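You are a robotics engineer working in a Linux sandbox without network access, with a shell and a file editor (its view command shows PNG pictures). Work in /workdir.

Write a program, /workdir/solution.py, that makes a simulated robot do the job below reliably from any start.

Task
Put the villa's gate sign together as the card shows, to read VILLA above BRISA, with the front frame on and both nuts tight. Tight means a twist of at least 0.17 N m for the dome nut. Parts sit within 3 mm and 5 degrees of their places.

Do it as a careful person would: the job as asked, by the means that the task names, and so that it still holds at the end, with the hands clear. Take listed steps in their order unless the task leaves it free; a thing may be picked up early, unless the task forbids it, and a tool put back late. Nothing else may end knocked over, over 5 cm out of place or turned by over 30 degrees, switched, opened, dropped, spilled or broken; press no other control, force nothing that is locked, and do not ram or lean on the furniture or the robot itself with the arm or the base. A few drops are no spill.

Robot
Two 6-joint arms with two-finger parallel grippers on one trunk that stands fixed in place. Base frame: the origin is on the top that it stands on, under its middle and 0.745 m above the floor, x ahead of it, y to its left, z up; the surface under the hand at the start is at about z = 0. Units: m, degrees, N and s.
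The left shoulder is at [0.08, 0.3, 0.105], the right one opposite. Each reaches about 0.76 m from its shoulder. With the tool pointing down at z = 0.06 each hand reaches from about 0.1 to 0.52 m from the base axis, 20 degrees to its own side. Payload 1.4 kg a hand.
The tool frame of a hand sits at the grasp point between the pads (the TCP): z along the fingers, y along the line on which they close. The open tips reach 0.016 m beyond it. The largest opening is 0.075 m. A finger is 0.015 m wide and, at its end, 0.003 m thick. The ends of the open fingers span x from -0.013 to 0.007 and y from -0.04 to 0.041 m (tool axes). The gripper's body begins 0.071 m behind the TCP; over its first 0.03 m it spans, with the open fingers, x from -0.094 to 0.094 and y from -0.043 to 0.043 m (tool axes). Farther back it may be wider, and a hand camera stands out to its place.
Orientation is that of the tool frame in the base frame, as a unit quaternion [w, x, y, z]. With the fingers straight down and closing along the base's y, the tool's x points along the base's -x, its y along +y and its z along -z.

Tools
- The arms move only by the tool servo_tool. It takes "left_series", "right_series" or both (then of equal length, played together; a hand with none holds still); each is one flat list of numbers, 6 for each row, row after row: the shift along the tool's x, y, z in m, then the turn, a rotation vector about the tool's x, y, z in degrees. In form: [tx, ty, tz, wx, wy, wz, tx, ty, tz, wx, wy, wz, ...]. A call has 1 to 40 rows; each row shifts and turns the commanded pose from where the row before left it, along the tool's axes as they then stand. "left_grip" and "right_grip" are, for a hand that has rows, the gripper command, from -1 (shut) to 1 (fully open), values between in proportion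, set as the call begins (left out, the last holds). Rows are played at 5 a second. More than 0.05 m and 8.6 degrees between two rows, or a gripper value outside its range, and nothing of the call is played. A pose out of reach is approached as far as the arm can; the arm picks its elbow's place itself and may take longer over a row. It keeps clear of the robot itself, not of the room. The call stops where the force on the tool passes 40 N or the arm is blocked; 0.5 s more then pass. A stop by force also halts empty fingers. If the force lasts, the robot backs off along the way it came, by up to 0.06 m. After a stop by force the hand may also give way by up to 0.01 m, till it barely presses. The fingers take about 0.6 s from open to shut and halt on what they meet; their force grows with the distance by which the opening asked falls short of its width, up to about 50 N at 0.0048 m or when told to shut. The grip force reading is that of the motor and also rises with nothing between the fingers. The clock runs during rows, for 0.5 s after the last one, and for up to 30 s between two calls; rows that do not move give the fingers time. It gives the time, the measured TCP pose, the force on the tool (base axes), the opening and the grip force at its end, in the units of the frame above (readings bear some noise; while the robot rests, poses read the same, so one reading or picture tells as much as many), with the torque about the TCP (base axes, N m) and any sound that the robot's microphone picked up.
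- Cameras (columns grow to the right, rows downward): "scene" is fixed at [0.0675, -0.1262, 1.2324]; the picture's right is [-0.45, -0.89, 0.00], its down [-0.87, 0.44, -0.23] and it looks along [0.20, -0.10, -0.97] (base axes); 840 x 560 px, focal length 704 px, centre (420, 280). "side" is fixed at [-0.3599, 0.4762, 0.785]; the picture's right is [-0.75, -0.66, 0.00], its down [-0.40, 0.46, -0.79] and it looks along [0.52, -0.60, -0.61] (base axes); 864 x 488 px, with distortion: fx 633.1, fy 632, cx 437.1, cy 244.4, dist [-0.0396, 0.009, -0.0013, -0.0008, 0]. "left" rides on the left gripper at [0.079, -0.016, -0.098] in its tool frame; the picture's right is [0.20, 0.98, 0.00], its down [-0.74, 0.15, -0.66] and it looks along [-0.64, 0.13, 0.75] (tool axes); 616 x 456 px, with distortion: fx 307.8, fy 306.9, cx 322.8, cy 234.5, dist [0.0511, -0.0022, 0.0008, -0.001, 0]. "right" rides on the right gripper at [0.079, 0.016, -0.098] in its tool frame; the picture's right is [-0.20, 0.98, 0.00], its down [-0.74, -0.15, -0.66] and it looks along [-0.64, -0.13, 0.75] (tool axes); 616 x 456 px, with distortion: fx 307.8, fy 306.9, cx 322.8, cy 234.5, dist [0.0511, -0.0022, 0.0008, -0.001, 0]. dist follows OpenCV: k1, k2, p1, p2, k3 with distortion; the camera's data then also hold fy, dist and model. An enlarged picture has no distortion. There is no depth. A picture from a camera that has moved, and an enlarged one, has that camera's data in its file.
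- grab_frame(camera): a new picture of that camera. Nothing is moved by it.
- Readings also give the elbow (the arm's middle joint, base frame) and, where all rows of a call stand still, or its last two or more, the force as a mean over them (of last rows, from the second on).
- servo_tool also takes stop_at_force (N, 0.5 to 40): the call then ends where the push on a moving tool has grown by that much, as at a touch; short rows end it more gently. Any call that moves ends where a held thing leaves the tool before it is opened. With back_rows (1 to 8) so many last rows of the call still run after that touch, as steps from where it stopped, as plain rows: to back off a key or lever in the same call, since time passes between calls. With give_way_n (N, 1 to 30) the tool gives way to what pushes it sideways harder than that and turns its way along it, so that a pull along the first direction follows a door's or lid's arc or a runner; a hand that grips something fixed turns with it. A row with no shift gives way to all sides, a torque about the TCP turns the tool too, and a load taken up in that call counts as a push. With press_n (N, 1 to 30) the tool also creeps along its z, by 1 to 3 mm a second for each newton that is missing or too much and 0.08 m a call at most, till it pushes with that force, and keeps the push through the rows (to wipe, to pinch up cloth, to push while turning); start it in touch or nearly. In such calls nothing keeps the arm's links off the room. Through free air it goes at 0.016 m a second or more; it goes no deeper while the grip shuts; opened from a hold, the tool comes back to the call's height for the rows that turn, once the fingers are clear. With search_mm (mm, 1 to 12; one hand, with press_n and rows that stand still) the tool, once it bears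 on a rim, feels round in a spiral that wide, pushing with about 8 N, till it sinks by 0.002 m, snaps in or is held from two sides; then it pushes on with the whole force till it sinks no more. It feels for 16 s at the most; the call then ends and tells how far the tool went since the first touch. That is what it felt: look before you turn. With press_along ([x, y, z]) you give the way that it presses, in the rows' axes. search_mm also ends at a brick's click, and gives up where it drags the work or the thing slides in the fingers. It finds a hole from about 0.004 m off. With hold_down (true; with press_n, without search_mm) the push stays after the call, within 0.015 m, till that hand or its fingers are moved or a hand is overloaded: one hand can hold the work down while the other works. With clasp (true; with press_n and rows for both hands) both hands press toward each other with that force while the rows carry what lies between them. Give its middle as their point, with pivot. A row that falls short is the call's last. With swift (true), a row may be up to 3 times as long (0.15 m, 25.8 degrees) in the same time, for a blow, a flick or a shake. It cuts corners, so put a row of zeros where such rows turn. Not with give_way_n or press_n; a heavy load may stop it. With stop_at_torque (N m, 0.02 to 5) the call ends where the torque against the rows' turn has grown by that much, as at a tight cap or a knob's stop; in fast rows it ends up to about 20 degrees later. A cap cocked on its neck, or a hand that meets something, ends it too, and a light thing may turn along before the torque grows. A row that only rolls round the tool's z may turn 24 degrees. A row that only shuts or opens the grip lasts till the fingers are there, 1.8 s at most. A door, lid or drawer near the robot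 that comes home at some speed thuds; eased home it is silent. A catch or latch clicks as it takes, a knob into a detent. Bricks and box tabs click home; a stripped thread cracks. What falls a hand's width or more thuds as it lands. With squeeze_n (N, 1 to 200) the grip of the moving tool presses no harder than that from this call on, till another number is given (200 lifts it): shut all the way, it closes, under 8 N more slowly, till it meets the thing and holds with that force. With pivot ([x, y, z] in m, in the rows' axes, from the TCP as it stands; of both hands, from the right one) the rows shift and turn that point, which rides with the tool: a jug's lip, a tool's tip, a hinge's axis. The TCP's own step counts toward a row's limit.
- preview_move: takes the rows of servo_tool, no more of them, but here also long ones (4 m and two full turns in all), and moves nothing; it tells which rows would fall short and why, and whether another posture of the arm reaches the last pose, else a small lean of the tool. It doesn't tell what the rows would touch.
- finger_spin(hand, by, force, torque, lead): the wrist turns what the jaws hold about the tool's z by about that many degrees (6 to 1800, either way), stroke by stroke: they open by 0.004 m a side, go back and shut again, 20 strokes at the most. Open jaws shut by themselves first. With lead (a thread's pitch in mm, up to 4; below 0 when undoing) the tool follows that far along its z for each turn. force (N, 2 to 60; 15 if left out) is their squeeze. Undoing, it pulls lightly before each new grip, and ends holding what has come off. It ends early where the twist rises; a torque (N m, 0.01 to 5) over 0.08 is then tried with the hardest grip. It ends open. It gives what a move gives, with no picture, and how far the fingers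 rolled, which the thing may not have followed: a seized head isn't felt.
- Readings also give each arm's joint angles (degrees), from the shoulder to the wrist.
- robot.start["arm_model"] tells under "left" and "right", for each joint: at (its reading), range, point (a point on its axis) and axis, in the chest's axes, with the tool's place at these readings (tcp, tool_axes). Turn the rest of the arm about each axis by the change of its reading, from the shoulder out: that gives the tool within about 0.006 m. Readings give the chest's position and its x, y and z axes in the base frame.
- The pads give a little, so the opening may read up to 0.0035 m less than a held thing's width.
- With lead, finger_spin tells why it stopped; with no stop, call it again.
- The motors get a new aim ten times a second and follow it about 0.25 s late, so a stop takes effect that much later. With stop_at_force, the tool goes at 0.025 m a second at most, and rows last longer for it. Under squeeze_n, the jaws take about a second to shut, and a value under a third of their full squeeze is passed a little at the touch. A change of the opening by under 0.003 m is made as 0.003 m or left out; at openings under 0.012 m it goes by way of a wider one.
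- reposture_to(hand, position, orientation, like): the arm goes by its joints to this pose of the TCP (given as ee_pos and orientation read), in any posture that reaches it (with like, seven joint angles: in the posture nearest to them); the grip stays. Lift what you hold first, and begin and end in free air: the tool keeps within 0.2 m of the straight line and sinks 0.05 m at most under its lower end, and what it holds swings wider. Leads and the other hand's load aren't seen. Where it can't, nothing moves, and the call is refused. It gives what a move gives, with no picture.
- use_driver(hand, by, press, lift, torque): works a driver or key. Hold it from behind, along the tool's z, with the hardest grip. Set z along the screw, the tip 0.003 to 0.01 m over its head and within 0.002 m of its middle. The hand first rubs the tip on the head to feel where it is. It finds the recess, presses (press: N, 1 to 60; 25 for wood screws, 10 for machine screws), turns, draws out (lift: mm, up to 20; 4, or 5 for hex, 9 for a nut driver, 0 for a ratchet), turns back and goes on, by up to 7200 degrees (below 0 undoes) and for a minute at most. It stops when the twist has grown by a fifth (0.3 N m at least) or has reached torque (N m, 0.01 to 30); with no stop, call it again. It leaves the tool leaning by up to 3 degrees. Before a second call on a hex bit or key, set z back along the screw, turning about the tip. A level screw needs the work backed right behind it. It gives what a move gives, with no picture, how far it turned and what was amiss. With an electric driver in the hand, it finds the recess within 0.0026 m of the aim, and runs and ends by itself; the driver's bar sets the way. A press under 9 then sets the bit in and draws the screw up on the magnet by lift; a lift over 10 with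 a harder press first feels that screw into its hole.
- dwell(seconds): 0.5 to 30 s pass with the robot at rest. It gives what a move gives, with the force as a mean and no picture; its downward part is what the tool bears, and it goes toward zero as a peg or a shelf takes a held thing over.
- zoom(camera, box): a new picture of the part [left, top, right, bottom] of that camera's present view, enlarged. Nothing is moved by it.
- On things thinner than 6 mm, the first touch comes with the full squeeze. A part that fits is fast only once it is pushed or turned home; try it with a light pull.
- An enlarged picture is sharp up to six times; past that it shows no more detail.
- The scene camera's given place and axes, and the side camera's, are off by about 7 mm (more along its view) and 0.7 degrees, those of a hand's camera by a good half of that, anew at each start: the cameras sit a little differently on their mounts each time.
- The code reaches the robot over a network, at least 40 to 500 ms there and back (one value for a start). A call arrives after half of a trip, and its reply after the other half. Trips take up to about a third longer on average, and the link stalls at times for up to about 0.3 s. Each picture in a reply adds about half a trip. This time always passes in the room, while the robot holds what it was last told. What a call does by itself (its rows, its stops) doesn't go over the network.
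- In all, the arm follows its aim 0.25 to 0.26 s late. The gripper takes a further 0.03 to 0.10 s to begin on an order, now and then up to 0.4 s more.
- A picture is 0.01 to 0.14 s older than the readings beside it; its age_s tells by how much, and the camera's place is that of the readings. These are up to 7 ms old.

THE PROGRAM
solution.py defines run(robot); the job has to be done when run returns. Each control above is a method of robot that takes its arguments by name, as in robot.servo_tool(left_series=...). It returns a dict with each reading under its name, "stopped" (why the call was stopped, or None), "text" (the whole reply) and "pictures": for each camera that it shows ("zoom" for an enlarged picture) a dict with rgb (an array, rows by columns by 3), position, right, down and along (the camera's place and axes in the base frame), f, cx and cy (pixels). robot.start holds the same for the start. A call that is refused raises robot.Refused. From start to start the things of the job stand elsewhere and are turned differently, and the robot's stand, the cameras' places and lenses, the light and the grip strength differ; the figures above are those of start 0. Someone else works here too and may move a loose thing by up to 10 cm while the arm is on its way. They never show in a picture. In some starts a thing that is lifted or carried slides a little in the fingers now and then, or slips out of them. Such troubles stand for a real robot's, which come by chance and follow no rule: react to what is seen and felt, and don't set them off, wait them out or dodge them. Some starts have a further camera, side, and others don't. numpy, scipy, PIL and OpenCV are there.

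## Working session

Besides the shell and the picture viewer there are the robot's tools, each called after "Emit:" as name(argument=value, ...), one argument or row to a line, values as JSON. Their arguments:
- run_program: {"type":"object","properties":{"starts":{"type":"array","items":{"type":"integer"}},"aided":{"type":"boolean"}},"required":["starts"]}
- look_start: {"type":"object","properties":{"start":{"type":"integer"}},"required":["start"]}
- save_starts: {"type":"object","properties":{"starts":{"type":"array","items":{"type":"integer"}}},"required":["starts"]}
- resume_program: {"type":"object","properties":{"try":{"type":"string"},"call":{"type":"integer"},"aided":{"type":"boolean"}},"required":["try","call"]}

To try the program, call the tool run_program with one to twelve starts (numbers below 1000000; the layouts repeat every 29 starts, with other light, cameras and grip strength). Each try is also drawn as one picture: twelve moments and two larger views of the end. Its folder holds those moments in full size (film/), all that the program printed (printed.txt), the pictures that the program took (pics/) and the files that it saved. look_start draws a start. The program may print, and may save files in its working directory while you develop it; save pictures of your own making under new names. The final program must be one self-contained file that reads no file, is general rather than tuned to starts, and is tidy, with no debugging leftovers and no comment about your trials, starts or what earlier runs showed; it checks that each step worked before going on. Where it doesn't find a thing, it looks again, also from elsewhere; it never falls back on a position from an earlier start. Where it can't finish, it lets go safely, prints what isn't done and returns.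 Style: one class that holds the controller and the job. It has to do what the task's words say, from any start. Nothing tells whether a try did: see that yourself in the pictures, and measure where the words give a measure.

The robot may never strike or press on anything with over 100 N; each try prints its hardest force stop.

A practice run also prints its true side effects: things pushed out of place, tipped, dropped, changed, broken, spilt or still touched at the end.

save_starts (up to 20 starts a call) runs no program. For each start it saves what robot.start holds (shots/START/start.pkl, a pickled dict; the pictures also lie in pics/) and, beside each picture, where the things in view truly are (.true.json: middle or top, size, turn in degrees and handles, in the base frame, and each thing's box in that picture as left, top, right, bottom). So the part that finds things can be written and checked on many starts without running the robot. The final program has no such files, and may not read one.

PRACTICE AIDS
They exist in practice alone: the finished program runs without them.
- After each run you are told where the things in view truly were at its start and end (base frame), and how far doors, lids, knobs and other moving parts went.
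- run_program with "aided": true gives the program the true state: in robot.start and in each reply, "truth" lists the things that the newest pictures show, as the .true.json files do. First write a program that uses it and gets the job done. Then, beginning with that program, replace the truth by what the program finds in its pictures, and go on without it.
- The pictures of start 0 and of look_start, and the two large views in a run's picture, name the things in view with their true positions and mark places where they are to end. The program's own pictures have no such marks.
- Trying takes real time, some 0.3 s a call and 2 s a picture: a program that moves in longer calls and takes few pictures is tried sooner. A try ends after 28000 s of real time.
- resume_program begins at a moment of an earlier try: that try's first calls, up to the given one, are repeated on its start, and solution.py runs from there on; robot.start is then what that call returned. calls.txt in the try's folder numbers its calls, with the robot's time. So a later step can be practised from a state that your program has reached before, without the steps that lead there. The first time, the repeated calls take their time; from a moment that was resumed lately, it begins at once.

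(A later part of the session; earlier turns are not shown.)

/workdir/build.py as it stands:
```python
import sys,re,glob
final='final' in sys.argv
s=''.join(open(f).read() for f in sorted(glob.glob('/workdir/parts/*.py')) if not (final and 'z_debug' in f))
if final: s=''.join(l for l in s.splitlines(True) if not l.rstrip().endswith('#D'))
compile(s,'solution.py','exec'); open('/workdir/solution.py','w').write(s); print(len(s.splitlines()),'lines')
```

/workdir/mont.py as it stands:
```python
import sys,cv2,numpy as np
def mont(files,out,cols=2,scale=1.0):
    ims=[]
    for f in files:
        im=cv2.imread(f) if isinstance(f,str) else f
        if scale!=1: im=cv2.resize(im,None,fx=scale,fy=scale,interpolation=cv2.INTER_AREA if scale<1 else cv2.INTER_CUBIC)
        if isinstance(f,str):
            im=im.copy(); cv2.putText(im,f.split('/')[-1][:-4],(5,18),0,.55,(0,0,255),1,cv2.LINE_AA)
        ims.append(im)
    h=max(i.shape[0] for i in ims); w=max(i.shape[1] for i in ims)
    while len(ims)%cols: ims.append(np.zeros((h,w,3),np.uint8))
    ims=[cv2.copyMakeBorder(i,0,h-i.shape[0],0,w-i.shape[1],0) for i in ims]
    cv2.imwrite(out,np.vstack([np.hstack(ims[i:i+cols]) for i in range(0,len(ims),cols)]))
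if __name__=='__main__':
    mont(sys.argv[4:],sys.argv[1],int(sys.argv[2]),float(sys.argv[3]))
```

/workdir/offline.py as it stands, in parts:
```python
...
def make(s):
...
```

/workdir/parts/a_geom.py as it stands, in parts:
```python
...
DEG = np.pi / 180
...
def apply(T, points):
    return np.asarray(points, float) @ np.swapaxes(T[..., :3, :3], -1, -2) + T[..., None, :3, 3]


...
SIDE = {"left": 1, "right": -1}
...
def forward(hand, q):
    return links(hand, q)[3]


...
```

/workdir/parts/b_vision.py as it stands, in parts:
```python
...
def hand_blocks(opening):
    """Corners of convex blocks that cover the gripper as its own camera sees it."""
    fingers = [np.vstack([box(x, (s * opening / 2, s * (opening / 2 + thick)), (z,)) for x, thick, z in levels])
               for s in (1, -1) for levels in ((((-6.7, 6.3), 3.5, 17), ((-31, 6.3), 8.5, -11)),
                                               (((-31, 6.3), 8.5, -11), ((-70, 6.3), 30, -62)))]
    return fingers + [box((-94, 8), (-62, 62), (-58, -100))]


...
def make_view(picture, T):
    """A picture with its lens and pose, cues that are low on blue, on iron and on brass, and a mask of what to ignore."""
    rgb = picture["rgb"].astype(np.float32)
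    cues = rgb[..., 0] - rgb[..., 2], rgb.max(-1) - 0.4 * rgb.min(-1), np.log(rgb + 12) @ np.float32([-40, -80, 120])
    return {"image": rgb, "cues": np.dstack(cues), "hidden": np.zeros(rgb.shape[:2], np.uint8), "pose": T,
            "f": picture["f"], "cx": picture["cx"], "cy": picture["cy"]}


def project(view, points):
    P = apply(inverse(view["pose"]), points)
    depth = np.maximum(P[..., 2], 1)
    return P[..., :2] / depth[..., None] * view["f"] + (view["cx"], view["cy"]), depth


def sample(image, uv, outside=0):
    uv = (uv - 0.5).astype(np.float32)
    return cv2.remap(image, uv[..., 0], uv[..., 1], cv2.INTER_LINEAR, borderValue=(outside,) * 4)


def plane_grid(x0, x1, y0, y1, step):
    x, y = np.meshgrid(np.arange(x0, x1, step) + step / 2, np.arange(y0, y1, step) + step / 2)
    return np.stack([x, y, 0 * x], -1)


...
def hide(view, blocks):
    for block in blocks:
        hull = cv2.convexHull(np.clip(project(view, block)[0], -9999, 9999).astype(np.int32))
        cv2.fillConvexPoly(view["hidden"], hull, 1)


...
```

View /workdir/view/a.png

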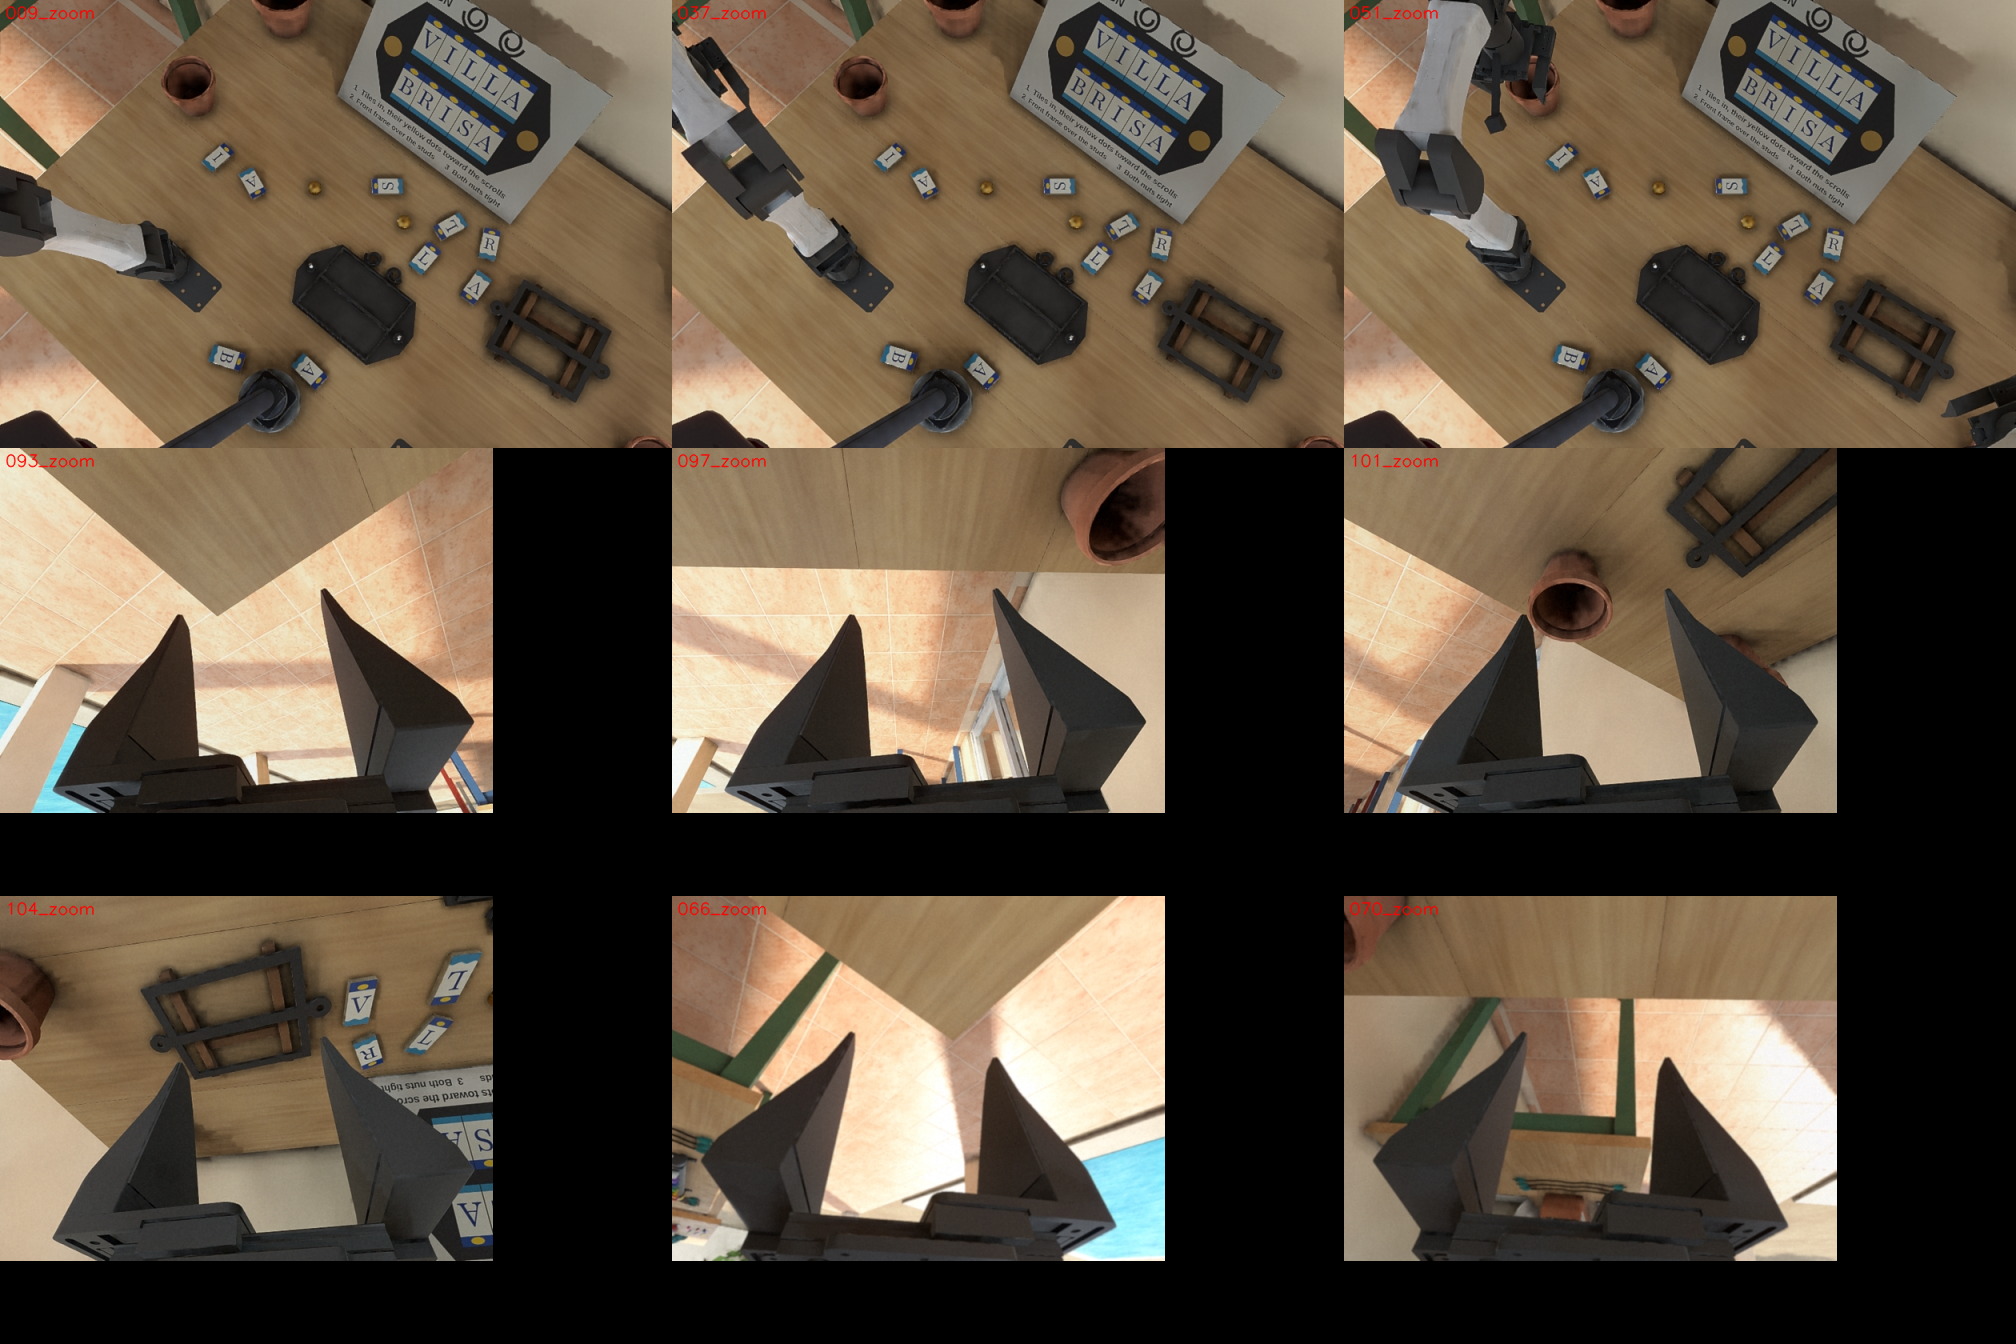

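```bash
cd /workdir && python3 build.py && cat > t10.py <<'E'
from offline import *
import cv2
from mont import mont
g=make(14); ims=[]
grid=plane_grid(-100,700,-750,750,4)
for post in ([0,0,90,85,90,90],[0,0,90,85,90,-90],[0,-10,95,85,90,-100]):
  cov=np.zeros(grid.shape[:2])
  for hand in ('left',):
    for d in (130,90,50,10,-30,-60):
        q=np.array(post,float)*DEG*(1,1,1,1,1,SIDE[hand]); q[0]=d*DEG*SIDE[hand]
        T=forward(hand,q); L=g.lens[hand]; v=make_view(L,T@g.mount[hand]); hide(v,[apply(T,b) for b in hand_blocks(75)])
        uv,dep=project(v,grid); ok=(sample(v['hidden'],uv,1)==0)&(dep<520)&(dep>10)
        ok=cv2.erode(ok.astype(np.uint8),np.ones((15,15)))
        cov+=ok
  print(T[:3,3],v['pose'][:3,3])
  im=cv2.applyColorMap(np.uint8(np.minimum(cov,4)*60),cv2.COLORMAP_JET)
  for p in ((60,300),(60,-300),(0,0),(550,300),(550,0)): cv2.circle(im,((p[0]+100)//4,(p[1]+750)//4),6,(255,255,255),-1)
  ims.append(np.ascontiguousarray(np.swapaxes(im,0,1)[::-1,::-1]))
mont(ims,'view/a.png',2,1.5)
E
python3 t10.py; grep "== tile I" runs/030_start14/trace.txt | cut -c1-100
```

```text
1593 lines
[241.08  74.37 189.61] [295.62 135.45 285.25]
[164.87  30.37 189.61] [101.82 -15.99 288.25]
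[153.6   51.22 210.79] [ 96.37   3.12 312.1 ]
386 600s == tile I at [275. 370.   0. -95.] left cost 10.7 grasp 30 0.5 to [255. 175. -30.]
481 744s == tile I at [277. 370.   0. -95.] left cost 11.0 grasp 30 0.9 to [ 255.  175. -120.]
505 792s == tile I at [ 255.  176.    0. -120.] left cost 1.2 grasp 58 0.0 to (1, 2)
```

View /workdir/view/a.png

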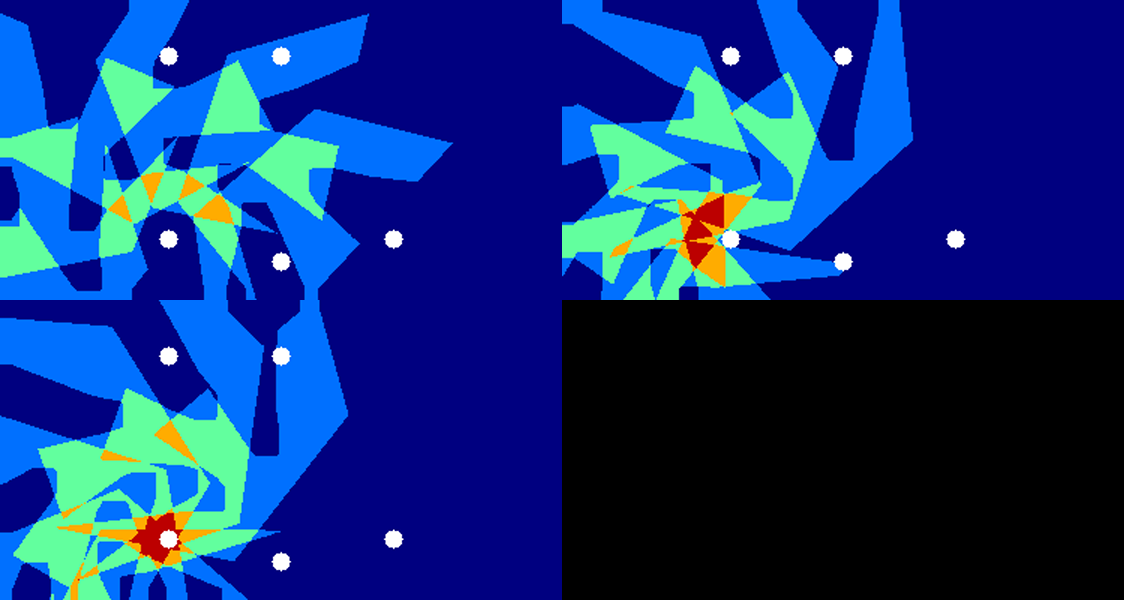

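```bash
cd /workdir && wc -l parts/*.py && cat parts/a_geom.py | head -300
```

```text
  134 parts/a_geom.py
  397 parts/b_vision.py
   64 parts/c_grasp.py
  942 parts/d_class.py
   56 parts/z_debug.py
 1593 total
"""Assembles the gate sign: letter tiles, front frame, two dome nuts.

Lengths are in mm and angles in radians inside this file; the robot's units are used only at its interface.
A part's frame has x along the reading direction, y toward the top of the sign and z up, with z = 0 under the part.
"""
from collections import Counter
from contextlib import suppress
from functools import lru_cache, partial

import cv2
import numpy as np
from scipy.spatial.transform import Rotation

DEG = np.pi / 180


# ---------------------------------------------------------------- rigid geometry (works on stacks of poses)

def pose(R=np.eye(3), p=(0, 0, 0)):
    R, p = np.asarray(R, float), np.asarray(p, float)
    T = np.zeros(np.broadcast_shapes(R.shape[:-2], p.shape[:-1]) + (4, 4))
    T[..., :3, :3], T[..., :3, 3], T[..., 3, 3] = R, p, 1
    return T


def shift(x=0, y=0, z=0):
    return pose(p=np.stack(np.broadcast_arrays(x, y, z), -1))


def turn(axis, angle):
    angle = np.asarray(angle, float)
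    i, j = (axis + 1) % 3, (axis + 2) % 3
    T = np.zeros(angle.shape + (4, 4))
    T[..., axis, axis] = T[..., 3, 3] = 1
    T[..., i, i] = T[..., j, j] = np.cos(angle)
    T[..., j, i], T[..., i, j] = np.sin(angle), -np.sin(angle)
    return T


def flat(x, y, yaw, z=0):
    return shift(x, y, z) @ turn(2, yaw)


def inverse(T):
    R = np.swapaxes(T[..., :3, :3], -1, -2)
    return pose(R, -(R @ T[..., :3, 3:])[..., 0])


def apply(T, points):
    return np.asarray(points, float) @ np.swapaxes(T[..., :3, :3], -1, -2) + T[..., None, :3, 3]


def to_pose(v):
    return pose(Rotation.from_rotvec(v[..., 3:]).as_matrix(), v[..., :3])


def to_vector(T):
    return np.concatenate([T[..., :3, 3], Rotation.from_matrix(T[..., :3, :3]).as_rotvec()], -1)


def yaw_of(T):
    return np.arctan2(T[..., 1, 0], T[..., 0, 0])


def tilt_of(T):
    return np.arccos(np.clip(np.abs(T[..., 2, 2]), 0, 1))


def level(T, z=0):
    return flat(T[0, 3], T[1, 3], yaw_of(T), z)


def gap(A, B):
    """Distance between two poses in the table's plane."""
    return np.linalg.norm(A[..., :2, 3] - B[..., :2, 3], axis=-1)


def nearest_rotation(M):
    u, _, v = np.linalg.svd(M)
    return u @ v


def box(x, y, z=(0,)):
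    return np.array([(a, b, c) for a in x for b in y for c in z], float)


# ---------------------------------------------------------------- the arms

SIDE = {"left": 1, "right": -1}
JOINT_LOW = np.array([-148, -88, 2, -88, 2, -118]) * DEG
JOINT_HIGH = np.array([148, 118, 175, 88, 178, 118]) * DEG
UPPER_ARM, FOREARM, WRIST = 264, (245, 60), 74
FLANGE = turn(1, np.pi / 2) @ shift(44, 0, 166.3)
DOWN = turn(1, np.pi)
TIP = 16


def arm_base(hand):
    return shift(60, 300 * SIDE[hand], 105)


def links(hand, q):
    """Frames of the upper arm, the forearm, the wrist and the tool. Both arms count their joints alike here."""
    upper = arm_base(hand) @ turn(2, q[..., 0]) @ shift(20) @ turn(1, q[..., 1])
    fore = upper @ shift(z=UPPER_ARM) @ turn(1, q[..., 2] - np.pi / 2)
    wrist = fore @ shift(FOREARM[0], 0, FOREARM[1]) @ turn(1, q[..., 3])
    return upper, fore, wrist, wrist @ shift(WRIST) @ turn(2, np.pi / 2 - q[..., 4]) @ turn(0, q[..., 5]) @ FLANGE


def forward(hand, q):
    return links(hand, q)[3]


def solve(hand, T):
    """Joint angles for a tool pose; not a number where it is out of reach."""
    W = inverse(arm_base(hand)) @ T @ inverse(FLANGE)
    swing = np.arctan2(W[..., 1, 3], W[..., 0, 3])
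    W = turn(2, -swing) @ W
    pitch = np.arctan2(-W[..., 0, 0], -W[..., 2, 0]) + np.pi / 2
    aside = np.arcsin(np.clip(W[..., 1, 0], -1, 1))
    rest = turn(2, -aside) @ turn(1, -pitch) @ W
    u, v = W[..., 0, 3] - 20 - WRIST * np.cos(pitch), W[..., 2, 3] + WRIST * np.sin(pitch)
    a, b, c = UPPER_ARM, np.hypot(*FOREARM), np.hypot(u, v)
    with np.errstate(invalid="ignore"):
        shoulder = np.arctan2(u, v) - np.arccos((a * a + c * c - b * b) / (2 * a * c))
        elbow = np.pi - np.arccos((a * a + b * b - c * c) / (2 * a * b)) + np.arctan2(FOREARM[1], FOREARM[0])
    return np.stack([swing, shoulder, elbow, pitch - shoulder - elbow + np.pi / 2, np.pi / 2 - aside,
                     np.arctan2(rest[..., 2, 1], rest[..., 1, 1])], -1)


def leeway(q):
    """How far a posture is from the ends of its joints and from a stretched elbow."""
    spare = np.minimum(np.minimum(q - JOINT_LOW, JOINT_HIGH - q).min(-1), (q[..., 2] - 24 * DEG) / 2)
    return np.nan_to_num(spare, nan=-1)
```

```bash
cd /workdir && cat parts/c_grasp.py | head -300
```

```text
# ---------------------------------------------------------------- grasps and the room that the hand takes

HOVER, TRAY_END = 45, 76.2
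TIGHT = 0.37  # N m beyond the wrist's friction: twice what is asked, as the reading is rough
RADIUS = {"tile": 34, "nut": 16, "sign": 125, "frame": 115}
SHAPES = {"tile": [TILE_SHAPE], "nut": [disc(0, 0, 13)], "frame": FRAME_SHAPES}
HEIGHT = {"tile": TILE_TOP, "nut": NUT_TOP, "frame": FRAME_TOP}
UNDERSIDE = {"tile": box((-15, 0, 15), (-29, -10, 10, 29)), "nut": prism(disc(0, 0, 13)[::3], 0, 0),
             "frame": np.vstack([box(np.linspace(-85, 85, 11), np.linspace(-70, 70, 9)), box((-113, -100, 100, 113), (-9, 9))])}
HAND_BODY = np.vstack([box(np.linspace(-94, 6, 5), (-44, -22, 0, 22, 44), (-70, -100)), box((63, 95), (-30, 0, 30), (-82, -114)),
                       box((25,), (-12, 12), (-110,)), box((-76, -44, -12), (-32, 0, 32), (-140, -190))])
WRIST_BODY = box((-40, 20, 80), (-45, 45), (-45, 20, 85))
FOREARM_BODY = box(np.linspace(0, 210, 8), (-42, 42), (15,))


def hand_points(opening, width):
    """Points of the hand in the tool frame, for fingers that go from an opening to a width."""
    fingers = [box(np.linspace(far, 6, 3), np.outer((1, -1), (width / 2 + 2.6, opening / 2, opening / 2 + thick)).ravel(), (z,))
               for z, far, thick in ((TIP, -6, 3), (4, -16, 5), (-11, -30, 8), (-32, -48, 17), (-60, -75, 26))]
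    return np.vstack(fingers + [HAND_BODY])


HAND_MARGIN = np.clip(0.14 * (TIP - hand_points(0, 0)[:, 2]), 0, 10)


def make_grasps(ways, leans):
    """Ways are (place of the fingertips, turn, width, opening, cost, whether it serves to mount the part)."""
    return [{"tool": shift(*tips) @ shift(z=3.5 * abs(np.sin(lean * DEG))) @ turn(2, yaw * DEG) @ DOWN
             @ turn(1, -lean * DEG) @ shift(z=-TIP), "width": width, "opening": opening,
             "points": hand_points(opening, width), "closed": hand_points(width + 4, width), "cost": cost + (lean / 12) ** 2, "mounts": mounts and abs(lean) <= most}
            for tips, yaw, width, opening, cost, mounts, most in ways for lean in leans]


GRASPS = {
    "tile": make_grasps([((0, 0, 5.2), yaw, 58, opening, cost, True, 24) for yaw in (0, 180) for opening, cost in ((72, 0), (64, 2))]
                        + [((0, y, 3.5), yaw, 30, opening, cost + abs(y) / 6, False, 0) for yaw in (90, 270)
                           for y in (0, 14, -14) for opening, cost in ((44, 0.5), (36, 2.5))],
                        (0, 8, -8, 16, -16, 24, -24, 32, -32)),
    "nut": make_grasps([((0, 0, 2.8), yaw, 25.5, 42, 0, True, 0) for yaw in range(0, 360, 15)], (0, 10, -10, 20, -20, 30, -30)),
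    "frame": make_grasps([((0, y, 0.6), yaw, width, 30, cost, True, 16) for yaw in (0, 180)
                          for y, width, cost in ((0, 13.8, 0), (65.35, 10.7, 5), (-65.35, 10.7, 5))], (0, 8, -8, 16, -16, 24, -24)),
}


def height_at(heights, points):
    cells = np.nan_to_num((points[..., :2] - MAP[::2]) / CELL).astype(int)
    return heights[np.clip(cells[..., 1], 0, heights.shape[0] - 1), np.clip(cells[..., 0], 0, heights.shape[1] - 1)]


def headroom(heights, points, needed=0):
    return (points[..., 2] - needed - height_at(heights, points)).min(-1)


def robot_heights():
    """The robot's own plates, pedestals and mast."""
    heights = np.zeros(plane_grid(*MAP, CELL).shape[:2], np.float32)
    for hand in SIDE:
        paint(heights, arm_base(hand), rectangle(-38, 38, -102, 102), 20, 0)
        paint(heights, arm_base(hand), disc(0, 0, 46), 150, 0)
    paint(heights, np.eye(4), disc(0, 0, 50), 30, 0)
    paint(heights, np.eye(4), disc(0, 0, 28), 900, 0)
    return heights
```

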